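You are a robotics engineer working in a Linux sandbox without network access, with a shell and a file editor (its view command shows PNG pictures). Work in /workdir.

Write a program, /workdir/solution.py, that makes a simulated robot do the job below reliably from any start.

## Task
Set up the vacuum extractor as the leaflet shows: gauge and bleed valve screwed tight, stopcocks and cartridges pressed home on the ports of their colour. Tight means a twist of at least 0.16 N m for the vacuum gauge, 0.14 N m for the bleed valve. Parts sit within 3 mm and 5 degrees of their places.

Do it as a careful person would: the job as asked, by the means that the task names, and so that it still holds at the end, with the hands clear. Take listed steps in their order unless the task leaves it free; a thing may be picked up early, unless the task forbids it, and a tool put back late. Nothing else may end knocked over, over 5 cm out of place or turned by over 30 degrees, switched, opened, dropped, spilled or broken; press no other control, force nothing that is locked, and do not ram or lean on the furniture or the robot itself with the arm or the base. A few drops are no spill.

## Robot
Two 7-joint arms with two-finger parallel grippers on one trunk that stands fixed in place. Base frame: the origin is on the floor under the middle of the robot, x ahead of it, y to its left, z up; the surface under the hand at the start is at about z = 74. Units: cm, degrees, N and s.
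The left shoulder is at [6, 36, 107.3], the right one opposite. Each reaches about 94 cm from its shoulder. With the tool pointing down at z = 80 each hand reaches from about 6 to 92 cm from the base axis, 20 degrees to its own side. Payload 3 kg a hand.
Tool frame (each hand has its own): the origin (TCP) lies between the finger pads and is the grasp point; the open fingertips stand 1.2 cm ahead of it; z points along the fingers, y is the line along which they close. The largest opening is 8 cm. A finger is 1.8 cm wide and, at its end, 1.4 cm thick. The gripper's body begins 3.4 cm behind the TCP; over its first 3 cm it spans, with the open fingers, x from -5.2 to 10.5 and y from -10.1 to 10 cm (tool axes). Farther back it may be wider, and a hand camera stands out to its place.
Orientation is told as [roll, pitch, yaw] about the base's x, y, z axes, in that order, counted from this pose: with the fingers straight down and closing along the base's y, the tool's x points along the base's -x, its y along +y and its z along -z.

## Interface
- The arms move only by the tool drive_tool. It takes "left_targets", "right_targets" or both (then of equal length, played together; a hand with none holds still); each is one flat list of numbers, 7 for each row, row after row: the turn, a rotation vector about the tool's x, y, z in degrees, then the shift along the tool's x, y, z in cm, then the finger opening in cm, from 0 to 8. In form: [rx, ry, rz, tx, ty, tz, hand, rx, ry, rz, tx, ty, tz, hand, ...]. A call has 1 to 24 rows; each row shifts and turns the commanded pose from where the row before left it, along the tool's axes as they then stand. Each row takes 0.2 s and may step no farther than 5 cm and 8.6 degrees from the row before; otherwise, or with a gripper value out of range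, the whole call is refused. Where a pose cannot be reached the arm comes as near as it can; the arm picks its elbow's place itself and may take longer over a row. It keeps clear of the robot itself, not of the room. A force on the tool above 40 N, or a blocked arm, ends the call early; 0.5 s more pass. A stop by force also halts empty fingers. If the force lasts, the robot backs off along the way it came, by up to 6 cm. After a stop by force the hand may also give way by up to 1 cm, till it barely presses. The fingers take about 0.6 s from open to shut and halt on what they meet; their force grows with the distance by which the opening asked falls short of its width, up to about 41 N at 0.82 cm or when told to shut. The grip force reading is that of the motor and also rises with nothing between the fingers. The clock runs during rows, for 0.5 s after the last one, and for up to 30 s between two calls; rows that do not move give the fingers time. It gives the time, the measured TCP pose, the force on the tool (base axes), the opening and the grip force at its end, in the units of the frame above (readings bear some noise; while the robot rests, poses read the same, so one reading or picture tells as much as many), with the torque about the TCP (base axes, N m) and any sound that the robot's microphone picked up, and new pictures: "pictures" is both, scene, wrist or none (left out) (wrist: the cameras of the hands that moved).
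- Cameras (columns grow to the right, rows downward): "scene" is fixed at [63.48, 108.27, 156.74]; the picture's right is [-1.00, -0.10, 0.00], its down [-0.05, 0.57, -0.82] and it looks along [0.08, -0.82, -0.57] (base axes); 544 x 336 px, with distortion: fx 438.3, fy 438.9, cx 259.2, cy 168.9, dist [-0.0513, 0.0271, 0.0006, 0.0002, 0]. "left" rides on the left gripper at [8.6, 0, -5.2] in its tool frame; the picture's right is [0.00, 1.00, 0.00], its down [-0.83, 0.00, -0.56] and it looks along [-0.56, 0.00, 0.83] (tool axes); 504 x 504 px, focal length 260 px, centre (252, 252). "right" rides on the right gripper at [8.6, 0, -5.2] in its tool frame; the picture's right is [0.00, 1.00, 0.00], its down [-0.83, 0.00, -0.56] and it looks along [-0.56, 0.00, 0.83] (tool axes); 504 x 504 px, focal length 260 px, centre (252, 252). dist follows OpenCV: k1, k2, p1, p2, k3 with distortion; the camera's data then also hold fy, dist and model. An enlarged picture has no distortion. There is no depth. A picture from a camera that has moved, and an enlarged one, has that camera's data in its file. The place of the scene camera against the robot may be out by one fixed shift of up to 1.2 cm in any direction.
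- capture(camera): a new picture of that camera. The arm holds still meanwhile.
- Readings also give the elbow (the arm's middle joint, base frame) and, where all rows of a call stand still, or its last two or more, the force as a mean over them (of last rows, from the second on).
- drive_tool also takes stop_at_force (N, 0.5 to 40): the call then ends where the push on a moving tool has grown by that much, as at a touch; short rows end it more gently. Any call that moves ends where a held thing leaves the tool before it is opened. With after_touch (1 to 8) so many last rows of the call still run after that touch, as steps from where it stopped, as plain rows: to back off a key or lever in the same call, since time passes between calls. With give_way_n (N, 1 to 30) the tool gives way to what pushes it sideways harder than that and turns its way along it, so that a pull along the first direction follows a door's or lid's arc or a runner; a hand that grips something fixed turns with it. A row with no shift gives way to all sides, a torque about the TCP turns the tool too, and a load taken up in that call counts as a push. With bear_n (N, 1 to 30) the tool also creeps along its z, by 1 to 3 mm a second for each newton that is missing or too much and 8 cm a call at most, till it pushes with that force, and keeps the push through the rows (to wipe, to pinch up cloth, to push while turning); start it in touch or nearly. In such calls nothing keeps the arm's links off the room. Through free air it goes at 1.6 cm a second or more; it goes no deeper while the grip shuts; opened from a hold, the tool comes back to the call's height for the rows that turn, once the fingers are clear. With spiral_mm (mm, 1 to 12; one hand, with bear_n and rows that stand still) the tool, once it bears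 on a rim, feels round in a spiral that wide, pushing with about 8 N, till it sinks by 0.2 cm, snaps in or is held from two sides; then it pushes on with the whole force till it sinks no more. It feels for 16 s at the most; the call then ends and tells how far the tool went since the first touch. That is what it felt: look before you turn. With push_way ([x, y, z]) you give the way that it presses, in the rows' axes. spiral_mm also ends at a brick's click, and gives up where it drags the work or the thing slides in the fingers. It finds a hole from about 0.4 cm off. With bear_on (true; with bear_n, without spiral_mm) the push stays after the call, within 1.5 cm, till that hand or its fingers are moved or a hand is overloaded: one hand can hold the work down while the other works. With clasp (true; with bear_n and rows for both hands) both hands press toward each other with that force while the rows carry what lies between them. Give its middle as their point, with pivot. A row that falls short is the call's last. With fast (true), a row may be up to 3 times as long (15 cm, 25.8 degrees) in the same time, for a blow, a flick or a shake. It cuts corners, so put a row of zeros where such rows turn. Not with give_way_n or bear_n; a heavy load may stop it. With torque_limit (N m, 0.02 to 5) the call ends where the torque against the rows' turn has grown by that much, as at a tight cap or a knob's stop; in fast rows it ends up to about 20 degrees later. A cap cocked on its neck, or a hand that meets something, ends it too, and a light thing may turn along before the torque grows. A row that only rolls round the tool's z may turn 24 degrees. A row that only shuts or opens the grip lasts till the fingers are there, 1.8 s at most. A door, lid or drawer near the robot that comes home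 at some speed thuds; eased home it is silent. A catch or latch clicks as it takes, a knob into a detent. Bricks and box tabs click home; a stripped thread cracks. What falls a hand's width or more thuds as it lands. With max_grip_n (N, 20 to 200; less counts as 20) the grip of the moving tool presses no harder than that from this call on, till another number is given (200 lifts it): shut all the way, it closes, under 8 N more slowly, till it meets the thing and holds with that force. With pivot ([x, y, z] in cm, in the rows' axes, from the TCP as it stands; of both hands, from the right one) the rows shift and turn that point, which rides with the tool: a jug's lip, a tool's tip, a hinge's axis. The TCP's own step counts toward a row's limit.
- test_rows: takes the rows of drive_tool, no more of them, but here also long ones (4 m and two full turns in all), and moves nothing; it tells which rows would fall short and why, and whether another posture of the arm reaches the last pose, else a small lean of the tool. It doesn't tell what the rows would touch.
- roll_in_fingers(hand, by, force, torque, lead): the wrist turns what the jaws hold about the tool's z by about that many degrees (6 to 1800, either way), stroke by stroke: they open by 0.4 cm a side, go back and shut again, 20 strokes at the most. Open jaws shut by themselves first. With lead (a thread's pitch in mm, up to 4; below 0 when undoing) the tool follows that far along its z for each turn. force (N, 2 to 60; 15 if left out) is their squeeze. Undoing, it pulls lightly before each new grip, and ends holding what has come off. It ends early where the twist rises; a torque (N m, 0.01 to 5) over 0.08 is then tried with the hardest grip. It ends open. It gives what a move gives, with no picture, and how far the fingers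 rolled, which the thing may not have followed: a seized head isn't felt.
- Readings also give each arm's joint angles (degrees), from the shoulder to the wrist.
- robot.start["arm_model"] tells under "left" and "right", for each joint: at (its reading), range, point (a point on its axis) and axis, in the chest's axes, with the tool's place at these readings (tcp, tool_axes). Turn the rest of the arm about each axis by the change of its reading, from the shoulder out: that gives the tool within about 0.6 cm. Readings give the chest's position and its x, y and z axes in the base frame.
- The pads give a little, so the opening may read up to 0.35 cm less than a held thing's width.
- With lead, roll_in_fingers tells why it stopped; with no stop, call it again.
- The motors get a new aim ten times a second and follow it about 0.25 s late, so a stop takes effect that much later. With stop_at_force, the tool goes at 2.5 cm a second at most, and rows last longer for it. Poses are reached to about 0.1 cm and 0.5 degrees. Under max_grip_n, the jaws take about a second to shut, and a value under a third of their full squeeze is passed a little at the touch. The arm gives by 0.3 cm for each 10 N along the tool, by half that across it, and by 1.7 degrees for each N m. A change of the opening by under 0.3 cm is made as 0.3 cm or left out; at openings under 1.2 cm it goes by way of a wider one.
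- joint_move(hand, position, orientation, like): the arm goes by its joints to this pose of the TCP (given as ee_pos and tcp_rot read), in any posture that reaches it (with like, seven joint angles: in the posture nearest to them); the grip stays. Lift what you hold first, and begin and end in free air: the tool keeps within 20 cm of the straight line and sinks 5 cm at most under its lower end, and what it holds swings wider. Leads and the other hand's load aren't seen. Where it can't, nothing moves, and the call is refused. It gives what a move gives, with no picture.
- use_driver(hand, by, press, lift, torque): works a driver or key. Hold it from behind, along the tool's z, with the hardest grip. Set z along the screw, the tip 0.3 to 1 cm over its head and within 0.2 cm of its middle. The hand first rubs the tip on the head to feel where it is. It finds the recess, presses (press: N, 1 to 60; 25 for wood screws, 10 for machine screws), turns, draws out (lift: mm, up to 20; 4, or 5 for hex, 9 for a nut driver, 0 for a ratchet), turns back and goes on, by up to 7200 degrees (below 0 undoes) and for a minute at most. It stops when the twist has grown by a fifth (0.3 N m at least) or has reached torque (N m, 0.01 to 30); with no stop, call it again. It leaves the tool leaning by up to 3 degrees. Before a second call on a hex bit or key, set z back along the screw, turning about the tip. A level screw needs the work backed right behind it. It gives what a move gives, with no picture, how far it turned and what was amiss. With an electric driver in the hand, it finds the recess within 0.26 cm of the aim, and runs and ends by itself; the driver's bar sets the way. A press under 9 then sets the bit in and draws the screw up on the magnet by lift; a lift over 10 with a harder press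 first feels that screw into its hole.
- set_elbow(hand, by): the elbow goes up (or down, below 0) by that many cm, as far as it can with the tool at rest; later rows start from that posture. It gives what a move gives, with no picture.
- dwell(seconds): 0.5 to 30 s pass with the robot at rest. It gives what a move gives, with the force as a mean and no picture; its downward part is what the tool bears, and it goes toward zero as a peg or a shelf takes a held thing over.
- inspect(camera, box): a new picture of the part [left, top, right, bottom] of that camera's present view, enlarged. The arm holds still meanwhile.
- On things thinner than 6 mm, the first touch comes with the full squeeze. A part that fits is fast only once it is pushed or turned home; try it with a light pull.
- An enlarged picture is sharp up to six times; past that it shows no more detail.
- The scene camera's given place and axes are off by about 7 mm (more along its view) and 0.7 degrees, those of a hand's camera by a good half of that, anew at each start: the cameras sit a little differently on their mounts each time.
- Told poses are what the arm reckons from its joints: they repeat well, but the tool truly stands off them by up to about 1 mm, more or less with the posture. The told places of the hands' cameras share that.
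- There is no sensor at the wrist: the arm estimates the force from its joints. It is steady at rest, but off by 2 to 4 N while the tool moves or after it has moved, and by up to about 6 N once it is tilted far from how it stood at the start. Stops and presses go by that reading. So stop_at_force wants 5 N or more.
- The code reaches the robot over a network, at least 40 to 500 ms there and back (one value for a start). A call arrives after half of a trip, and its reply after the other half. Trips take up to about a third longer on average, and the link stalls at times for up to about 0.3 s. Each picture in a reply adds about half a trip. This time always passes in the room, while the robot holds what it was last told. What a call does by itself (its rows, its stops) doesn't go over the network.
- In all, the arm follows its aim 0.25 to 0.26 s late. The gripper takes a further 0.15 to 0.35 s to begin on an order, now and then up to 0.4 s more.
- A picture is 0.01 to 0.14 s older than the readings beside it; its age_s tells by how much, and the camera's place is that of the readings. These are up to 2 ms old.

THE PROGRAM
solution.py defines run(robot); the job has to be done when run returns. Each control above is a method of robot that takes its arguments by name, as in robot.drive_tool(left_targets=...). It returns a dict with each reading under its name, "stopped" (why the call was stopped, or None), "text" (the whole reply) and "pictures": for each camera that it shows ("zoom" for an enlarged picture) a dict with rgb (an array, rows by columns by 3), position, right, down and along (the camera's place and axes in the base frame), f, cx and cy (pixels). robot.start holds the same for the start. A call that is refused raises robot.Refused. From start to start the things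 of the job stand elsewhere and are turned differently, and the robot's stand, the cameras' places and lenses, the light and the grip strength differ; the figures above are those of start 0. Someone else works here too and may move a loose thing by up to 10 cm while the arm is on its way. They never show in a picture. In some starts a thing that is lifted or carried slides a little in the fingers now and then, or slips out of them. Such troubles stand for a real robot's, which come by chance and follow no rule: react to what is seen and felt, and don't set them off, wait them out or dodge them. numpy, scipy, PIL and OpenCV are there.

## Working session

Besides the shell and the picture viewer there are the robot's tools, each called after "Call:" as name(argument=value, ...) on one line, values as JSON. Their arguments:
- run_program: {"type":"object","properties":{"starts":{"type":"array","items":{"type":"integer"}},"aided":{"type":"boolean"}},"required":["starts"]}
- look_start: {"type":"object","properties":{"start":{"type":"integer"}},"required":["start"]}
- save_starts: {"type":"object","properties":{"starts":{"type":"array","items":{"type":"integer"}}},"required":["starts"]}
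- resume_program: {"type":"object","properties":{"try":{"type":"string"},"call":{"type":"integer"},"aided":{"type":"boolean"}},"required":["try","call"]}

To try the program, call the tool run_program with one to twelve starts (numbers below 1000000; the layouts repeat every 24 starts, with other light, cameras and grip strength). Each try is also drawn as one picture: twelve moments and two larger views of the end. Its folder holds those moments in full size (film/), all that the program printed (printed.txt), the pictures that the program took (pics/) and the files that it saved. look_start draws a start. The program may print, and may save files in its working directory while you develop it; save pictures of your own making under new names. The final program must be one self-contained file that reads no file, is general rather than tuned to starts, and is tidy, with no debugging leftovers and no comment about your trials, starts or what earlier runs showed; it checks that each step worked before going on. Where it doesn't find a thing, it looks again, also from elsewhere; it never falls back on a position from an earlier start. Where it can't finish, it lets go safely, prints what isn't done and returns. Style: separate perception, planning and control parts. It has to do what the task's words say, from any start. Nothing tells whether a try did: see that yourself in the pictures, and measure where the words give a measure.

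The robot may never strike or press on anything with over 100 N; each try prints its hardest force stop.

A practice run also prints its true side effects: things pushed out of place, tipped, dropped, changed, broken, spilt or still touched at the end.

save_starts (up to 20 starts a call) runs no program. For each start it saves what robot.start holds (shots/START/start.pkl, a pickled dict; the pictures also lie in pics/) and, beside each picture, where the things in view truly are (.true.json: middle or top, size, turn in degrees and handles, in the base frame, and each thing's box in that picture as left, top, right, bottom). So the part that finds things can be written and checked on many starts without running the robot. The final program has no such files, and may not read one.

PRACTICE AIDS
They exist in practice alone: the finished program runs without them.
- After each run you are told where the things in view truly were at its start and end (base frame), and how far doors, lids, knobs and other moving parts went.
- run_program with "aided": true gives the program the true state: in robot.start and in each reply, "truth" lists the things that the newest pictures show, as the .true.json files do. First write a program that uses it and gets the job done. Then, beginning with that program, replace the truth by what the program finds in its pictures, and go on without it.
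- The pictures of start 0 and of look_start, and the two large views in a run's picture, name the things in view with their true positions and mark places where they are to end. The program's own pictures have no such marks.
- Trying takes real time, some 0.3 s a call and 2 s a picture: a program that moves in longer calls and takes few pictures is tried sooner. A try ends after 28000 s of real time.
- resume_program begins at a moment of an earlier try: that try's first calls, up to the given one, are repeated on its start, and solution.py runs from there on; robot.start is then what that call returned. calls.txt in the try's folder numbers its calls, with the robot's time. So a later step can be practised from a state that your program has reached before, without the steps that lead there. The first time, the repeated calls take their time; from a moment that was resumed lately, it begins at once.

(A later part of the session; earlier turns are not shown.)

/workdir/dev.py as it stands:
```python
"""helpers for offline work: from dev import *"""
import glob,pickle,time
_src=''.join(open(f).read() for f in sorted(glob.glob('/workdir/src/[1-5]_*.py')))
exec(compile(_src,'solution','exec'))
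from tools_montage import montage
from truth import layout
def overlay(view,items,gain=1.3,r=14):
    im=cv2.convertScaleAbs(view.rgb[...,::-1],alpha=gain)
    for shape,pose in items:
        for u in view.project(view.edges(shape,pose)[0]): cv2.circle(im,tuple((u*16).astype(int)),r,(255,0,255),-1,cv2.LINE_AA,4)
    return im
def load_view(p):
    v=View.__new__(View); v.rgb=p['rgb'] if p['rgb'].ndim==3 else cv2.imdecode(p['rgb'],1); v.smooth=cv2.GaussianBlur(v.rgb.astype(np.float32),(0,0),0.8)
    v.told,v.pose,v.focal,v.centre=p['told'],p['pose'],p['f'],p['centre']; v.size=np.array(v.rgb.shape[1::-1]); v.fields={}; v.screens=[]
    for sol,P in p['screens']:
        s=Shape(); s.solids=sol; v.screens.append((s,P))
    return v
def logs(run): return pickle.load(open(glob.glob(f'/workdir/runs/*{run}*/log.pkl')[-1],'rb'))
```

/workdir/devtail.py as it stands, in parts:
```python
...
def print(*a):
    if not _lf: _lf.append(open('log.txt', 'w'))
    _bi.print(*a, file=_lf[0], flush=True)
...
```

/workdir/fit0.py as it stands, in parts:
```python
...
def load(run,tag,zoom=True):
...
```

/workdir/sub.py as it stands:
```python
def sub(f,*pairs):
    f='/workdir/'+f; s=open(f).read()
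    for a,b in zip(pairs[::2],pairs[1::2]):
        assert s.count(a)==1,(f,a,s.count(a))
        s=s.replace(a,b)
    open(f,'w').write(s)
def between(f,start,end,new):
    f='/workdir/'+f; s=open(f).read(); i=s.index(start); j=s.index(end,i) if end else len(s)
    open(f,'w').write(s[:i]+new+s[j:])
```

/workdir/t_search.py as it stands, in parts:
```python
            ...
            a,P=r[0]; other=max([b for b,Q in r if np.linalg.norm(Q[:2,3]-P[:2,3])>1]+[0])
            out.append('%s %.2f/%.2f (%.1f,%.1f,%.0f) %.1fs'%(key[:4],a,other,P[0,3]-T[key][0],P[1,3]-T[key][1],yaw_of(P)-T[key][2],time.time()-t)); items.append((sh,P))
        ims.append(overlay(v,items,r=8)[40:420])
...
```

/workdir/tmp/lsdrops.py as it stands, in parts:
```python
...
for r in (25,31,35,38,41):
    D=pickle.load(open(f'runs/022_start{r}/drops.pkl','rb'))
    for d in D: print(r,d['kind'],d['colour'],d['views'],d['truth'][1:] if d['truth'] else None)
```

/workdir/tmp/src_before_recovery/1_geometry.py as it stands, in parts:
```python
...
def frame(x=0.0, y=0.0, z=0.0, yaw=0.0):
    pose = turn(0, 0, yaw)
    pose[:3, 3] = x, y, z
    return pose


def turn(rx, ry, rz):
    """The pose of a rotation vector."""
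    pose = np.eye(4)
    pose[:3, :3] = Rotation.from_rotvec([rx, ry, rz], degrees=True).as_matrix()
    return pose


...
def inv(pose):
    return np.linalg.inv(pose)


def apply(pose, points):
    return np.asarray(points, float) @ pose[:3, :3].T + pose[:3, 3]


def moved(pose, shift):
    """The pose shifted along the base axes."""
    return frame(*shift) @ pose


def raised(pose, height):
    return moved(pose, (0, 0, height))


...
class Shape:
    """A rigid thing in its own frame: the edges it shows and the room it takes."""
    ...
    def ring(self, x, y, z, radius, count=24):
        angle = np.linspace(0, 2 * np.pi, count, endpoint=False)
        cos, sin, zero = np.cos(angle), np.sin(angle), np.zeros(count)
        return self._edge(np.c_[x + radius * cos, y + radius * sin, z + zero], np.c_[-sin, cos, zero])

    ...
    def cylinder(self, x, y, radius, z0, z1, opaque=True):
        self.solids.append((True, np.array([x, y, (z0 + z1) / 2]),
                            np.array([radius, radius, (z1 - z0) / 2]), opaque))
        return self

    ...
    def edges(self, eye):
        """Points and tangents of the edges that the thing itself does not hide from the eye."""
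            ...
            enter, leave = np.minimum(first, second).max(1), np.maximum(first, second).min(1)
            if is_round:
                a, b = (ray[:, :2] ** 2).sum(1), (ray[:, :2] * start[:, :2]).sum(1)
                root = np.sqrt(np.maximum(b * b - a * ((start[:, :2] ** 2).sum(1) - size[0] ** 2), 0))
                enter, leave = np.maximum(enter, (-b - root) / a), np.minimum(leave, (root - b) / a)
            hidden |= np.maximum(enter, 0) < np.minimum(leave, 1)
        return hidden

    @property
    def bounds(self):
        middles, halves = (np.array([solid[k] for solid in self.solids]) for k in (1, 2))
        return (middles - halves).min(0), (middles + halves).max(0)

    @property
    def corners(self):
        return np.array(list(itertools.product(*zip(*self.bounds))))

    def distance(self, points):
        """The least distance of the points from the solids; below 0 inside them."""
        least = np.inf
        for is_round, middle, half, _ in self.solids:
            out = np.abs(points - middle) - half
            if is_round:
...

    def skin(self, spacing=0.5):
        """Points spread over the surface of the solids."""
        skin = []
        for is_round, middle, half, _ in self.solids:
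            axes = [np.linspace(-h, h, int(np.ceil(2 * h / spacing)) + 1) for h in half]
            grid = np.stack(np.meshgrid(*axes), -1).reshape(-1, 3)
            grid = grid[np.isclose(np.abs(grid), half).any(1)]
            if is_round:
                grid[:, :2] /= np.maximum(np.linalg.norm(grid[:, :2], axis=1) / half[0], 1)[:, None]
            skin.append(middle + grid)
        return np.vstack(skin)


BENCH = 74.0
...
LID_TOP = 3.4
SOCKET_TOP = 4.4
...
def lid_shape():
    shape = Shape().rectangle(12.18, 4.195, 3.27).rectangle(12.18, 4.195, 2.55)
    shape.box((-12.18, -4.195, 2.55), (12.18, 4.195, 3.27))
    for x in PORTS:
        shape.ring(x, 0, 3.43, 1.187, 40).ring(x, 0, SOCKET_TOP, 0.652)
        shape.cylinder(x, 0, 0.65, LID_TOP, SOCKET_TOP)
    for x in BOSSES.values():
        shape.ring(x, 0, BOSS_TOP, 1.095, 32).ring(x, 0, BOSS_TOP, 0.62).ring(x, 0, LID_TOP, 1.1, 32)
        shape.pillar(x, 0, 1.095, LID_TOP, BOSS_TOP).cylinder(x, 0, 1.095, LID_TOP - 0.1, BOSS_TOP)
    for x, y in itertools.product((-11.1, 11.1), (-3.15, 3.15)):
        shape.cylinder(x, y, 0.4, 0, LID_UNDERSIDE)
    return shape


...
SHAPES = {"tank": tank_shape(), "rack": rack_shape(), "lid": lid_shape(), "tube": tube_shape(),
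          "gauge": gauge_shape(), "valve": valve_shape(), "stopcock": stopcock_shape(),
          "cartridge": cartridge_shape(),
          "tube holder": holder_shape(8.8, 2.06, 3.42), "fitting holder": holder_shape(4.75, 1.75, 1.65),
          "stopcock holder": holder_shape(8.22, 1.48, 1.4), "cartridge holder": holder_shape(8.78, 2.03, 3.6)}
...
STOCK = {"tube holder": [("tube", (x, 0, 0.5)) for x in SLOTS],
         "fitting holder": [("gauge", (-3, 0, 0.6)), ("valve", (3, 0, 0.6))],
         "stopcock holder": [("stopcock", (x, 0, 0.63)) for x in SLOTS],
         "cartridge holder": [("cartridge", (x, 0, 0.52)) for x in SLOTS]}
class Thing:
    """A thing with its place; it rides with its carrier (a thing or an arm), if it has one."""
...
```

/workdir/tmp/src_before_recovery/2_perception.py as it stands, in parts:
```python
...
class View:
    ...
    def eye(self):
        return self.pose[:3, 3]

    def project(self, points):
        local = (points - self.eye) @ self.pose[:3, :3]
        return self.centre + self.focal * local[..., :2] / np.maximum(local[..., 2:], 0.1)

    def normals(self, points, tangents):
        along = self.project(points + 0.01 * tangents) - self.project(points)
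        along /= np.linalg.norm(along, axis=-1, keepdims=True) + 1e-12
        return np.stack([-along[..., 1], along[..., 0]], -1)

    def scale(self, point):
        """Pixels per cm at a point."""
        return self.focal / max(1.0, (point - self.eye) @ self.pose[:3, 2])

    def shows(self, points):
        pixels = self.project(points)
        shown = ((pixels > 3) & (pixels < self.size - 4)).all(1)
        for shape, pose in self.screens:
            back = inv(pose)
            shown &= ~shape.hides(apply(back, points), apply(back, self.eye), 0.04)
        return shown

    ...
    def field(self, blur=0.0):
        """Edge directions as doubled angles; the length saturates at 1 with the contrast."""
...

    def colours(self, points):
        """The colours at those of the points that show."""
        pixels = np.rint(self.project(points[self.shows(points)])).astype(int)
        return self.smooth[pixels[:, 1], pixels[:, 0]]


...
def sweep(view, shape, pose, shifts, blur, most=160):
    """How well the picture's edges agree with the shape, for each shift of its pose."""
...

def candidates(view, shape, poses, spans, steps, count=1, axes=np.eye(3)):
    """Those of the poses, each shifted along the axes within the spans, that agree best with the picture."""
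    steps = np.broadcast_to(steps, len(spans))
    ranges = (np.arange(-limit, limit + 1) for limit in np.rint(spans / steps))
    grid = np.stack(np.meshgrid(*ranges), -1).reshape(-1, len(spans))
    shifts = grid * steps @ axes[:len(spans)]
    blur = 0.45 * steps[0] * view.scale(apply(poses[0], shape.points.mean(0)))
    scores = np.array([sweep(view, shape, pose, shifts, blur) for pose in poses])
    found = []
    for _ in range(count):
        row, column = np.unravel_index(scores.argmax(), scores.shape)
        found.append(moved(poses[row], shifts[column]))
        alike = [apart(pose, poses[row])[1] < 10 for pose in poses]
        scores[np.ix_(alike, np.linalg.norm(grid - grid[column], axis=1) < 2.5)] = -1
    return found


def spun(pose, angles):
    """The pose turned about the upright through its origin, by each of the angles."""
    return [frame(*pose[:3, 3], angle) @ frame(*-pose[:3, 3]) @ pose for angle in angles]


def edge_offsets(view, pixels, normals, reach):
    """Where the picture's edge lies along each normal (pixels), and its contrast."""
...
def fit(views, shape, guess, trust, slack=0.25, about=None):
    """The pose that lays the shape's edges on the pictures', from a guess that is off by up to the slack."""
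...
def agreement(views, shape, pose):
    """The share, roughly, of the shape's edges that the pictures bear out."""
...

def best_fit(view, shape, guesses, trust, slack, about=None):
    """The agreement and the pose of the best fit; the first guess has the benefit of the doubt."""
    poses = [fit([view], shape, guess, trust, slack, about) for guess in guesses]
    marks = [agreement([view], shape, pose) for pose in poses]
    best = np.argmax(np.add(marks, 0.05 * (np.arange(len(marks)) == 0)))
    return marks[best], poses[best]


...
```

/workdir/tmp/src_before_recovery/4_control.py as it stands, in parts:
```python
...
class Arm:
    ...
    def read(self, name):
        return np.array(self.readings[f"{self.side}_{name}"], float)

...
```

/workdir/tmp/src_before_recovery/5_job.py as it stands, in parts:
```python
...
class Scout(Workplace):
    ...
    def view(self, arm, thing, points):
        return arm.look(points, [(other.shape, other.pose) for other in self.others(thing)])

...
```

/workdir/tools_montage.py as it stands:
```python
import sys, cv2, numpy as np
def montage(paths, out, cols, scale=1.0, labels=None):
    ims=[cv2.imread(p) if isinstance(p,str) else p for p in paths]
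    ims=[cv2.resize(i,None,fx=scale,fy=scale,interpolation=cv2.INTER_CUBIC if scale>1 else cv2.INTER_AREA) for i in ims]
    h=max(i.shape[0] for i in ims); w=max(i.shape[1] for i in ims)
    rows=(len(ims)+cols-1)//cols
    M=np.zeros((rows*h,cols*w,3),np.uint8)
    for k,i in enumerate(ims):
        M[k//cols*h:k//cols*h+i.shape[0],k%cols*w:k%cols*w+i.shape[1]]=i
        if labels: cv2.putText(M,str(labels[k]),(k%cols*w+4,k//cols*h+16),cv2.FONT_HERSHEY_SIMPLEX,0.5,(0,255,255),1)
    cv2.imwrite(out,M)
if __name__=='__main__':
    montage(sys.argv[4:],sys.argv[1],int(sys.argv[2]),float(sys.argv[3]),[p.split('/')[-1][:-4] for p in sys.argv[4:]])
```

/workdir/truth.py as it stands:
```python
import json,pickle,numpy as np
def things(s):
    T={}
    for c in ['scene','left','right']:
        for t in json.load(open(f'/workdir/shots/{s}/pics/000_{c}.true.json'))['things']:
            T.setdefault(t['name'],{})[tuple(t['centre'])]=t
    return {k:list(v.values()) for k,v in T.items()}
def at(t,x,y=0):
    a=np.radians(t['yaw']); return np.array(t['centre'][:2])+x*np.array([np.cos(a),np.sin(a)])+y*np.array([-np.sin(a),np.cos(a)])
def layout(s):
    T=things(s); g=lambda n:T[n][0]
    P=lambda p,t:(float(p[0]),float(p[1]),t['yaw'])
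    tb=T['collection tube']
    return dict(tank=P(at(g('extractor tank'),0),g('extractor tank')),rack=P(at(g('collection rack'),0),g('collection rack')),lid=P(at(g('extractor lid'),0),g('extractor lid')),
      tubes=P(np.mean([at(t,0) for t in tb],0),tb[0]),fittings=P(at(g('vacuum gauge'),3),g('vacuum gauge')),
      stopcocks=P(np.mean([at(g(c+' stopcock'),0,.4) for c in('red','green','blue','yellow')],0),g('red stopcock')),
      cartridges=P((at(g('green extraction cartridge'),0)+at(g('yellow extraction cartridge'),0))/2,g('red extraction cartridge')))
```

View /workdir/tmp/m.png

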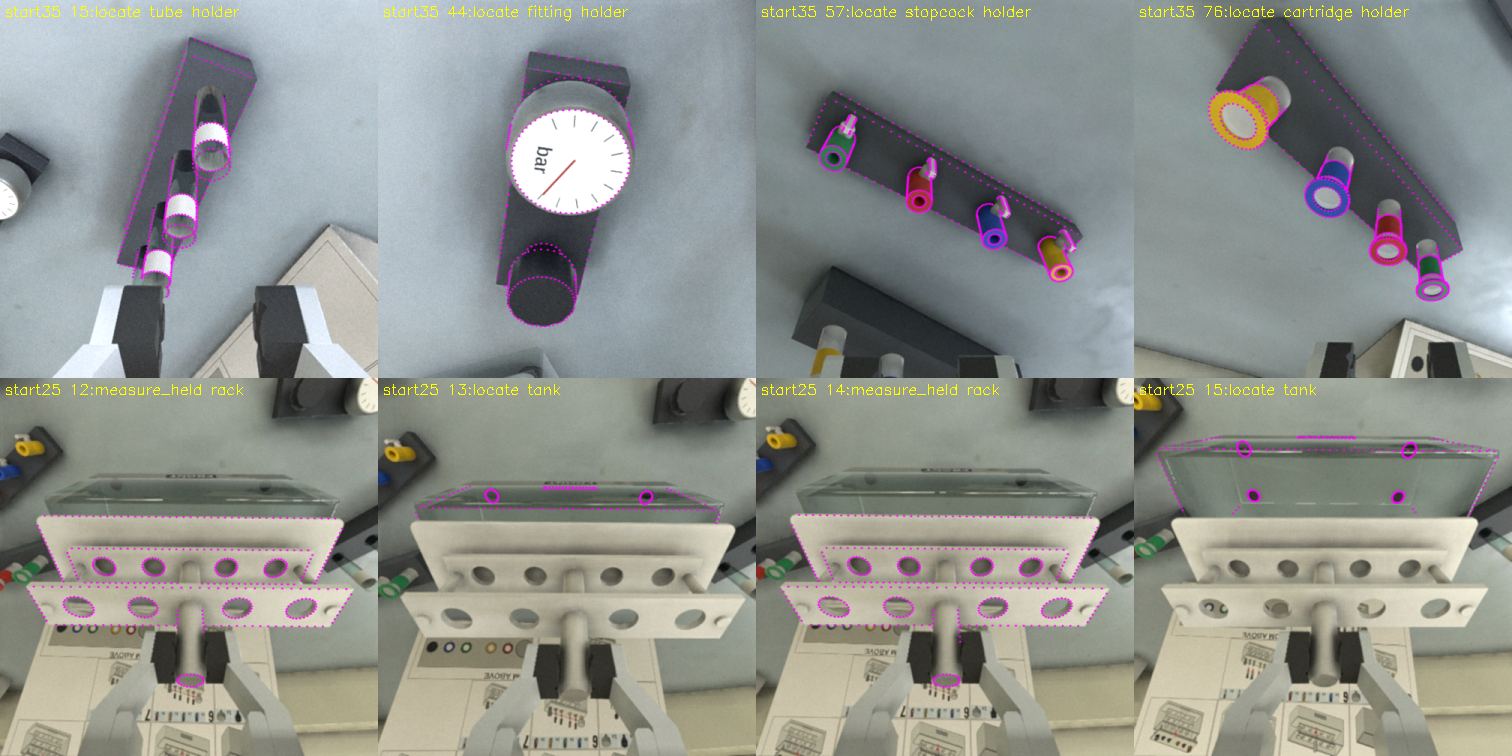

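```bash
cd /workdir && cat > _t.py <<'E'
from dev import *
for r in (25,31,35,38,41):
    D=pickle.load(open(f'runs/022_start{r}/drops.pkl','rb')); L=logs(f'022_start{r}')
    for d in D:
        for i in d['views'][2:]:
            v=load_view(L[i])
            for k,P in d['things']:
                if 'holder' not in k: continue
                h=SHAPES[k].bounds[1][2]
                for kind,pl in STOCK[k]:
                    c=apply(P,(pl[0],0,h))
                    if any(kk==kind and np.linalg.norm(Q[:2,3]-c[:2])<1 for kk,Q in d['things']): continue
                    if not v.shows(c[None]).all(): continue
                    best=[]
                    for rad in np.arange(0.15,1.15,0.02):
                        s=Shape().ring(pl[0],0,h,rad,32)
                        m,Q=best_fit(v,s,[P],(0.2,0.2,0.01,0.01,0.01,0.01),0.15)
                        pts,tg=v.edges(s,Q)
                        if len(pts)<25: continue
                        o,cn=edge_offsets(v,v.project(pts),v.normals(pts,tg),2.5)
                        best.append((m-np.abs(o).mean()*0.3,m,rad))
                    if best and max(best)[1]>0.5: print(kind,'%.2f r=%.2f'%max(best)[1:])
E
python _t.py | sort | awk '{a[$1]=a[$1]" "$3} END{for(k in a)print k,a[k]}'
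```

```text
(no output)
```

```bash
cd /workdir && cat > _t.py <<'E'
from dev import *
for r in (25,31,35,38,41):
    D=pickle.load(open(f'runs/022_start{r}/drops.pkl','rb')); L=logs(f'022_start{r}')
    for d in D:
        for i in d['views'][2:]:
            v=load_view(L[i]); v.screens=v.screens[:1]
            for k,P in d['things']:
                if 'holder' not in k: continue
                h=SHAPES[k].bounds[1][2]
                for kind,pl in STOCK[k]:
                    c=apply(P,(pl[0],0,h))
                    if any(kk==kind and np.linalg.norm(Q[:2,3]-c[:2])<1 for kk,Q in d['things']): continue
                    if not v.shows(c[None]).all(): continue
                    best=[]
                    for rad in np.arange(0.15,1.15,0.02):
                        s=Shape().ring(pl[0],0,h,rad,32)
                        m,Q=best_fit(v,s,[P],(0.2,0.2,0.01,0.01,0.01,0.01),0.15)
                        pts,tg=v.edges(s,Q)
                        if len(pts)<25: continue
                        o,cn=edge_offsets(v,v.project(pts),v.normals(pts,tg),2.5)
                        best.append((m-np.abs(o).mean()*0.3,m,rad))
                    if best: print(kind,'%.2f/%.2f'%max(best)[1:])
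E
python _t.py | sort | awk '{a[$1]=a[$1]" "$2} END{for(k in a)print k,a[k]}'
```

```text
stopcock  0.14/0.17 0.26/0.59 0.27/0.19 0.27/0.39 0.28/0.51 0.28/0.65 0.29/0.15 0.31/0.39 0.33/0.45 0.33/0.63 0.33/0.69 0.38/0.63 0.38/0.65 0.40/0.61 0.40/0.65 0.43/0.63 0.44/0.57 0.44/0.63 0.45/0.21 0.46/0.49 0.48/0.61 0.49/0.65 0.50/0.61 0.53/0.61 0.53/0.65 0.53/0.67 0.56/0.63 0.57/0.63 0.64/0.63 0.83/0.23 0.94/0.25 0.95/0.25 0.95/0.25 0.95/0.25 0.95/0.25 0.95/0.25 0.95/0.25 0.96/0.25 0.96/0.25 0.97/0.23 0.97/0.25 0.97/0.25 0.97/0.25 0.97/0.25 0.97/0.25 0.97/0.27 0.98/0.23 0.98/0.25 0.98/0.25 0.98/0.25 0.98/0.25 0.98/0.25 0.99/0.25 0.99/0.25
gauge  0.20/0.93 0.36/1.03 0.97/0.55 0.97/0.55
cartridge  0.24/0.15 0.30/0.39 0.30/0.57 0.42/0.69 0.43/0.15 0.48/0.39 0.50/0.81 0.58/0.81 0.59/0.81 0.60/0.91 0.70/0.83 0.88/0.83 0.88/0.83 0.94/0.83 0.97/0.83 0.97/0.83 0.97/0.83 0.97/0.83 0.98/0.81 0.98/0.83 0.98/0.83
tube  0.31/0.17 0.31/0.17 0.32/0.15 0.34/0.89 0.35/0.17 0.35/0.89 0.36/0.89 0.36/0.91 0.37/0.15 0.38/0.81 0.39/0.89 0.40/0.83 0.40/0.87 0.40/0.87 0.41/0.17 0.42/0.37 0.42/0.87 0.43/0.87 0.44/0.87 0.45/0.37 0.45/0.87 0.45/0.89 0.47/0.87 0.47/0.89 0.48/0.89 0.49/0.89 0.50/0.87 0.52/0.15 0.52/0.87 0.53/0.81 0.53/0.87 0.54/0.87 0.54/0.87 0.56/0.87 0.57/0.85 0.58/0.87 0.61/0.87 0.67/0.87 0.69/0.83 0.81/0.87 0.95/0.87 0.95/0.87
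valve  0.93/0.55 0.96/0.55 0.96/0.55 0.96/0.55
```

```bash
cd /workdir && cat > _e.py <<'E'
from sub import *
sub('src/1_geometry.py',
'''    @property
    def corners(self):''','''    @property
    def middle(self):
        """The point of its own axis at half its height."""
        return np.array([0, 0, self.bounds[1][2] / 2])

    @property
    def corners(self):''')
between('src/2_perception.py','def candidates(','def spun(','''def candidates(views, shape, poses, spans, steps, count=1, axes=np.eye(3), alike=10):
    """Those of the poses, each shifted along the axes within the spans, that agree best with the pictures.

    Of neighbours that differ by less than the angle alike, only the best is given.
    """
    steps = np.broadcast_to(steps, len(spans))
    ranges = (np.arange(-limit, limit + 1) for limit in np.rint(spans / steps))
    grid = np.stack(np.meshgrid(*ranges), -1).reshape(-1, len(spans))
    shifts = grid * steps @ axes[:len(spans)]
    blurs = [0.45 * steps[0] * view.scale(apply(poses[0], shape.points.mean(0))) for view in views]
    scores = np.array([sum(sweep(view, shape, pose, shifts, blur) for view, blur in zip(views, blurs))
                       for pose in poses])
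    turns = Rotation.from_matrix(np.array(poses)[:, :3, :3])
    found = []
    for _ in range(count):
        row, column = np.unravel_index(scores.argmax(), scores.shape)
        found.append(moved(poses[row], shifts[column]))
        similar = np.degrees((turns[row].inv() * turns).magnitude()) <= alike
        scores[np.ix_(similar, np.linalg.norm(grid - grid[column], axis=1) < 2.5 + alike // 30)] = -np.inf
    return found


''')
import re
for f in ('src/2_perception.py','src/5_job.py'):
    s=open(f).read(); s=re.sub(r'(?<!def )candidates\(view,','candidates([view],',s); s=re.sub(r'(?<!def )best_fit\(view,','best_fit([view],',s); open(f,'w').write(s)
sub('src/2_perception.py',
'def best_fit(view, shape','def best_fit(views, shape',
'''    poses = [fit([view], shape, guess, trust, slack, about) for guess in guesses]
    marks = [agreement([view], shape, pose) for pose in poses]''','''    poses = [fit(views, shape, guess, trust, slack, about) for guess in guesses]
    marks = [agreement(views, shape, pose) for pose in poses]''',
'''    def colours(self, points):''','''    def ignore(self, things):
        """Blanks the edges that these things account for."""
        mask = np.ones(self.rgb.shape[:2], np.uint8)
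        for thing in things:
            points, tangents = self.edges(thing.shape, thing.pose)
            ends = np.stack([self.project(points + 0.3 * side * tangents) for side in (-1, 1)], 1)
            cv2.polylines(mask, list(np.int32(np.rint(ends))), False, 0, 3)
        self.fields = {0: self.field() * mask[..., None]}

    def colours(self, points):''')
E
python _e.py && cat > t_find.py <<'E'
from dev import *
import sys
def attitudes(shape, pose, tilts, step, spins):
    middle = frame(*shape.middle)
    return [pose @ middle @ turn(tilt * np.cos(side), tilt * np.sin(side), 0) @ turn(0, 0, spin) @ inv(middle)
            for tilt in tilts for spin in spins
            for side in np.linspace(0, 2 * np.pi, max(1, round(360 * np.sin(np.radians(tilt)) / step)), False)]
RESTS={'tube':(90,),'cartridge':(87,),'stopcock':(90,180),'gauge':(50,90,180),'valve':(69,180)}
def resting(shape,pose,skin): return raised(pose, BENCH - apply(pose, skin)[:, 2].min())
def samples():
  for r in (25,31,35,38,41):
    D=pickle.load(open(f'runs/022_start{r}/drops.pkl','rb')); L=logs(f'022_start{r}')
    for d in D:
        if d['truth'][1][2]<70: continue
        yield r,d,L
if __name__=='__main__':
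  for r,d,L in samples():
    c=np.array(d['truth'][1]); kind=d['kind']; shape=SHAPES[kind]; skin=shape.skin()
    if d['truth'][3]<6: continue
    out=[]
    for i in d['views'][:2]:
        v=load_view(L[i]); t0=time.time()
        v.ignore([Thing(k,P) for k,P in d['things']])
        vis=v.shows(c[None])[0]; v.screens=[]
        mid=(73,np.clip(d['spot'][1],-30,30))
        poses=[resting(shape,p,skin) for p in attitudes(shape,frame(*mid,0),RESTS[kind],8 if kind in('tube','cartridge') else 15,(0,120,240) if kind=='stopcock' else (0,))]
        C=candidates([v],shape,poses,(22,28),0.3,15,alike=180)
        e=[np.linalg.norm(v.project(apply(p,shape.middle))-v.project(c))/v.scale(c) for p in C]
        k=[j for j,x in enumerate(e) if x<2]
        out.append('%s%s'%(('%d(%.1f)'%(k[0],e[k[0]]) if k else '--'),'' if vis else ' hid'))
    print(r,kind,d['colour'],d['truth'][1:],out,'%.1fs'%(time.time()-t0),flush=True)
E
python t_find.py
```

```text
25 tube None ([85.0, 21.2, 74.8], 43.0, 90) ['--', '7(0.3)'] 3.7s
25 tube None ([82.4, 12.1, 76.2], -8.0, 90) ['7(1.9) hid', '7(0.7) hid'] 3.7s
25 tube None ([79.7, 16.0, 83.9], -31.0, 49) ['--', '--'] 4.1s
25 gauge None ([58.0, 23.4, 75.9], -53.0, 180) ['1(0.3)', '1(0.3)'] 2.5s
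25 valve None ([64.5, 17.7, 75.1], 67.0, 69) ['5(0.9)', '2(0.9)'] 1.5s
25 stopcock red ([71.1, -18.7, 75.1], -79.0, 95) ['0(0.3)', '2(0.2)'] 3.9s
25 stopcock yellow ([62.8, 1.1, 87.2], -128.0, 90) ['1(0.6)', '--'] 3.0s
25 stopcock green ([71.8, -20.8, 75.7], -161.0, 180) ['2(0.4)', '2(1.9)'] 3.5s
25 cartridge red ([74.8, 11.7, 74.9], -175.0, 87) ['--', '2(0.0)'] 3.4s
25 cartridge yellow ([83.9, -27.7, 79.3], -86.0, 41) ['11(0.6)', '11(0.2)'] 2.5s
25 cartridge green ([70.2, -5.9, 74.9], -90.0, 87) ['2(0.1)', '1(0.1)'] 2.5s
31 tube None ([80.4, 24.5, 74.8], 148.0, 90) ['2(0.3)', '1(0.2)'] 2.5s
31 tube None ([80.0, 19.3, 74.8], 152.0, 90) ['0(0.4)', '0(0.4)'] 2.9s
31 gauge None ([72.1, 36.5, 75.9], 109.0, 180) ['1(0.1)', '2(0.1)'] 2.4s
31 valve None ([75.6, 1.2, 75.8], 59.0, 180) ['-- hid', '8(0.2)'] 1.2s
31 stopcock red ([77.0, -6.9, 74.5], 116.0, 90) ['4(0.5)', '6(1.2)'] 3.8s
31 stopcock yellow ([63.9, -8.7, 74.5], -58.0, 90) ['0(1.3)', '0(1.2)'] 3.6s
31 cartridge red ([63.5, -28.3, 74.9], -73.0, 87) ['2(0.1)', '11(0.1)'] 2.8s
31 cartridge yellow ([77.2, -32.5, 74.9], 13.0, 87) ['1(0.0)', '0(0.0)'] 2.8s
31 cartridge green ([78.9, -13.6, 77.3], -101.0, 132) ['--', '13(0.4)'] 3.5s
35 valve None ([85.1, 28.7, 75.1], -2.0, 69) ['2(0.1)', '3(0.1)'] 1.3s
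35 stopcock yellow ([71.7, -10.4, 74.5], -21.0, 90) ['2(0.6)', '0(1.4)'] 3.8s
35 stopcock green ([69.6, -20.7, 75.0], 1.0, 90) ['--', '--'] 3.6s
35 cartridge red ([72.0, -9.5, 75.6], -126.0, 99) ['10(1.3)', '--'] 3.4s
35 cartridge yellow ([86.0, -30.2, 74.9], -75.0, 87) ['11(0.4)', '14(0.4)'] 3.1s
35 cartridge green ([84.7, -14.3, 78.4], -18.0, 86) ['0(1.5)', '4(0.3)'] 3.0s
38 tube None ([91.8, 12.2, 74.8], 156.0, 90) ['2(0.4) hid', '1(0.3)'] 2.8s
38 tube None ([81.0, 15.4, 74.8], 0.0, 90) ['0(0.1)', '0(0.2)'] 3.3s
38 tube None ([76.4, 8.0, 74.8], -46.0, 90) ['0(0.1)', '1(0.1)'] 3.9s
38 stopcock yellow ([63.7, -11.7, 75.0], -133.0, 110) ['0(1.4)', '2(0.7)'] 3.7s
38 cartridge red ([95.4, -29.0, 74.9], -114.0, 87) ['0(0.9) hid', '--'] 3.0s
38 cartridge yellow ([72.2, -10.7, 74.9], 84.0, 87) ['--', '--'] 2.9s
41 stopcock green ([71.0, -22.2, 74.5], 172.0, 90) ['--', '--'] 3.9s
41 cartridge red ([73.9, -7.9, 74.9], -92.0, 87) ['13(0.6)', '0(0.0)'] 3.1s
41 cartridge yellow ([78.0, -16.1, 74.9], 0.0, 87) ['12(0.2)', '11(0.2)'] 3.8s
41 cartridge green ([74.6, -6.2, 75.6], 101.0, 71) ['4(0.9)', '14(0.4)'] 3.6s
```

```bash
cd /workdir && cat > _t.py <<'E'
from t_find import *
ims=[]
for r,d,L in samples():
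    if (r,d['views'][0]) not in ((25,32),(35,71),(35,84),(38,76),(41,71),(41,84)): continue
    c=np.array(d['truth'][1]); kind=d['kind']; shape=SHAPES[kind]; skin=shape.skin()
    v=load_view(L[d['views'][0]]); v.ignore([Thing(k,P) for k,P in d['things']]); v.screens=[]
    mid=(73,np.clip(d['spot'][1],-30,30))
    poses=[resting(shape,p,skin) for p in attitudes(shape,frame(*mid,0),RESTS[kind],8 if kind in('tube','cartridge') else 15,(0,120,240) if kind=='stopcock' else (0,))]
    C=candidates([v],shape,poses,(22,28),0.3,12,alike=180)
    im=overlay(v,[(shape,p) for p in C],r=6)
    im=(im*(0.55+0.45*(np.linalg.norm(v.field(),axis=2)[...,None]>0.3))).astype(np.uint8)
    cv2.circle(im,tuple(v.project(c).astype(int)),14,(0,255,255),1)
    for j,p in enumerate(C): cv2.putText(im,str(j),tuple(v.project(p[:3,3]).astype(int)),0,0.4,(0,255,0))
    ims.append(im)
montage(ims,'tmp/m.png',3,1.0,['']*6)
E
python _t.py
```

```text
(no output)
```

View /workdir/tmp/m.png

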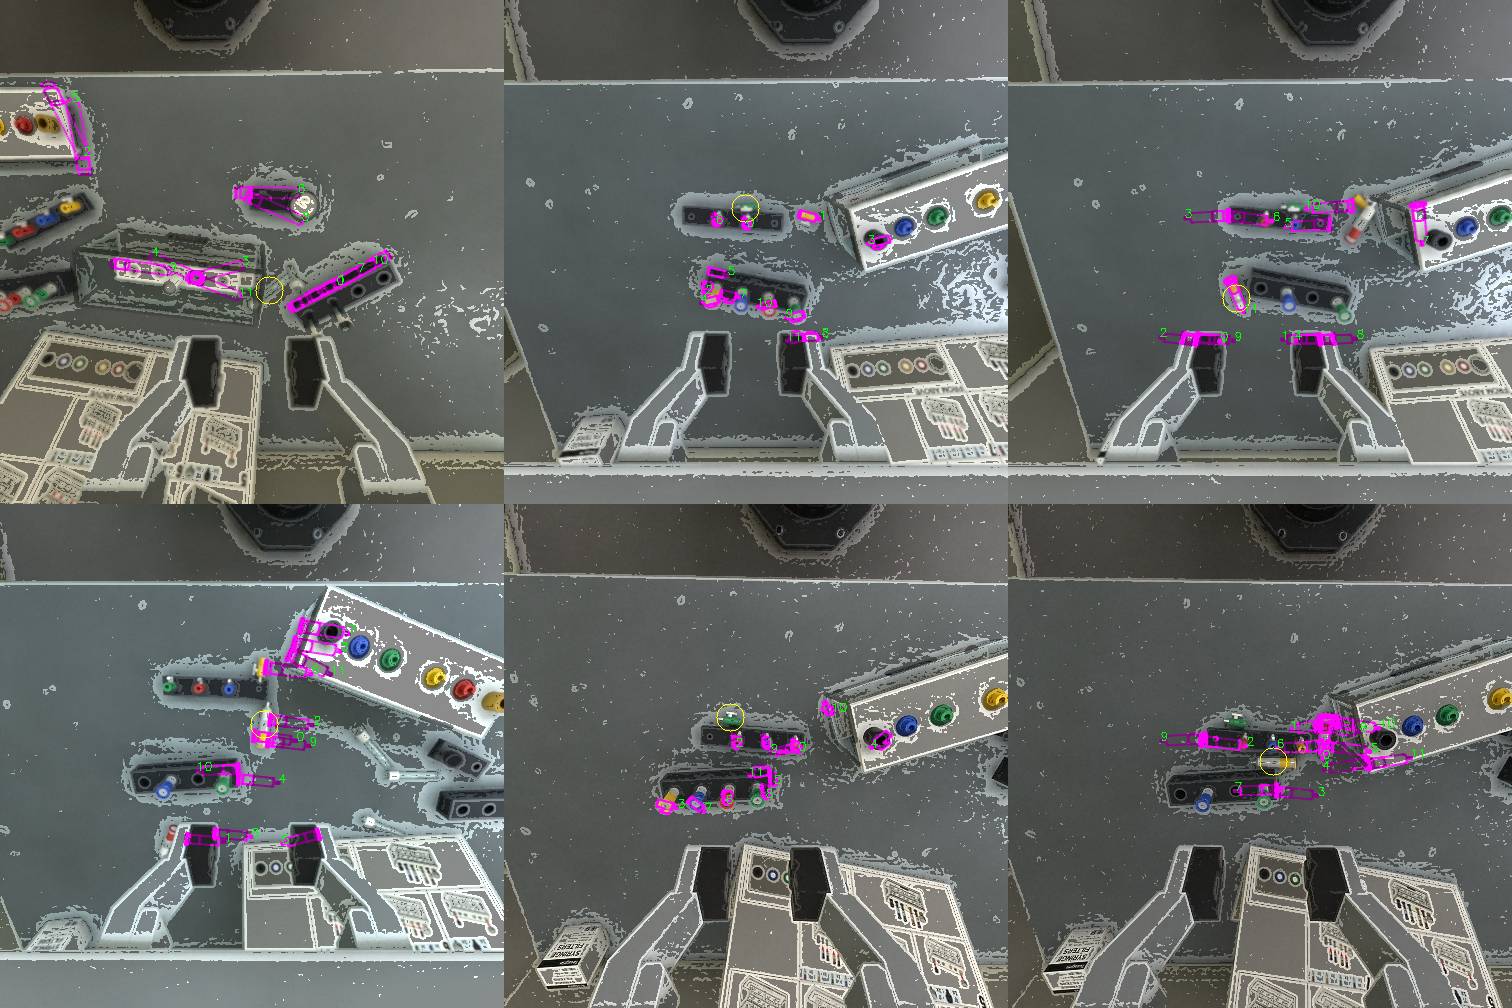

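```bash
cd /workdir && cat > _e.py <<'E'
from sub import *
between('src/2_perception.py','    def ignore(self, things):','    def colours(','''    def outline(self, shape, pose, margin=0):
        """The pixels that a shape covers, grown by the margin."""
        mask = np.zeros(self.rgb.shape[:2], np.uint8)
        for skin in shape.skins(1.0):
            points = apply(pose, skin)
            points = points[(points - self.eye) @ self.pose[:3, 2] > 1]
            if len(points):
                cv2.fillConvexPoly(mask, cv2.convexHull(np.int32(np.rint(self.project(points)))), 1)
        return cv2.dilate(mask, np.ones((2 * margin + 1,) * 2, np.uint8)) > 0

    def on_level(self, pixels, z):
        """The points at height z that the pixels show."""
        rays = np.c_[(pixels - self.centre) / self.focal, np.ones(len(pixels))] @ self.pose[:3, :3].T
        return self.eye + rays * (z - self.eye[2]) / np.minimum(rays[:, 2:], -1e-3)

''')
between('src/1_geometry.py','    def skin(self','BENCH = ','''    def skins(self, spacing):
        """For each solid, points spread over its surface."""
        for is_round, middle, half, _ in self.solids:
            axes = [np.linspace(-h, h, int(np.ceil(2 * h / spacing)) + 1) for h in half]
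            grid = np.stack(np.meshgrid(*axes), -1).reshape(-1, 3)
            grid = grid[np.isclose(np.abs(grid), half).any(1)]
            if is_round:
                grid[:, :2] /= np.maximum(np.linalg.norm(grid[:, :2], axis=1) / half[0], 1)[:, None]
            yield middle + grid

    def skin(self, spacing=0.5):
        return np.vstack(list(self.skins(spacing)))


''')
sub('src/1_geometry.py','shape.cylinder(x, 0, 0.65, LID_TOP, SOCKET_TOP)','shape.cylinder(x, 0, 0.65, LID_TOP, SOCKET_TOP).cylinder(x, 0, 1.19, LID_TOP - 0.1, LID_TOP, False)')
E
python _e.py && cat > _t.py <<'E'
from t_find import *
def strangeness(view):
    """For each pixel, how unlike it is both to the bench and to the known thing that should show there."""
    picture = np.log(view.smooth + 12)
    pixels = np.indices(view.size).T.reshape(-1, 2)
    ground = view.on_level(pixels, BENCH).reshape(picture.shape)
    on_bench = (np.abs(ground[..., 0] - 73) < 22) & (np.abs(ground[..., 1]) < 62)
    strange, covered = np.full(on_bench.shape, np.inf), np.zeros_like(on_bench)
    for shape, pose in view.screens:
        region = view.outline(shape, pose, 2)
        plain = Shape(); plain.solids = shape.solids[:1]
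        if not region.any(): continue
        covered |= region
        unlike = 0
        if shape.plain:
            inner = view.outline(plain, pose) & ~cv2.morphologyEx(np.uint8(view.outline(plain, pose)),cv2.MORPH_GRADIENT,np.ones((5,5),np.uint8)).astype(bool)
            rest = Shape(); rest.solids = shape.solids[1:5+6]
            if inner.any(): unlike = np.where(inner & ~view.outline(rest, pose, 2), np.linalg.norm(picture - np.median(picture[inner], 0), axis=2) * 0.6, 0)
            strange[inner] = unlike[inner] if inner.any() else 0
            strange[region & ~inner] = 0
        else:
            strange[region] = 0
    bare = np.where((covered | ~on_bench)[..., None], np.median(view.rgb[on_bench & ~covered], 0), view.rgb)
    bench = np.log(cv2.medianBlur(np.uint8(bare), 51) + 12.0)
    return np.where(covered, strange, np.linalg.norm(picture - bench, axis=2)) * on_bench
ims=[]
for r,d,L in samples():
    if (r,d['views'][0]) not in ((25,32),(35,71),(35,90),(25,90),(41,71),(31,47)): continue
    c=np.array(d['truth'][1]); kind=d['kind']
    v=load_view(L[d['views'][0]]); hand=v.screens[0]; hand[0].plain=False
    for k,s in SHAPES.items(): s.plain='holder' in k or k=='lid'
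    T=sorted(d['things'],key=lambda t:0 if t[0] in('tank','rack') else 1 if SHAPES[t[0]].plain else 2)
    v.screens=[(SHAPES[k],P) for k,P in T]+[hand]
    S=strangeness(v)
    im=np.uint8(np.clip(S*200,0,255))[...,None].repeat(3,2)//4*3+v.rgb[...,::-1]//4
    cv2.circle(im,tuple(v.project(c).astype(int)),18,(0,255,255),1)
    ims.append(im)
montage(ims,'tmp/m.png',3,1.0,['']*6)
E
python _t.py
```

```text
numpy/_core/fromnumeric.py:3860: RuntimeWarning: Mean of empty slice.
  return _methods._mean(a, axis=axis, dtype=dtype,
numpy/_core/_methods.py:136: RuntimeWarning: invalid value encountered in divide
  ret = um.true_divide(
/workdir/_t.py:24: RuntimeWarning: invalid value encountered in cast
  bench = np.log(cv2.medianBlur(np.uint8(bare), 51) + 12.0)
```

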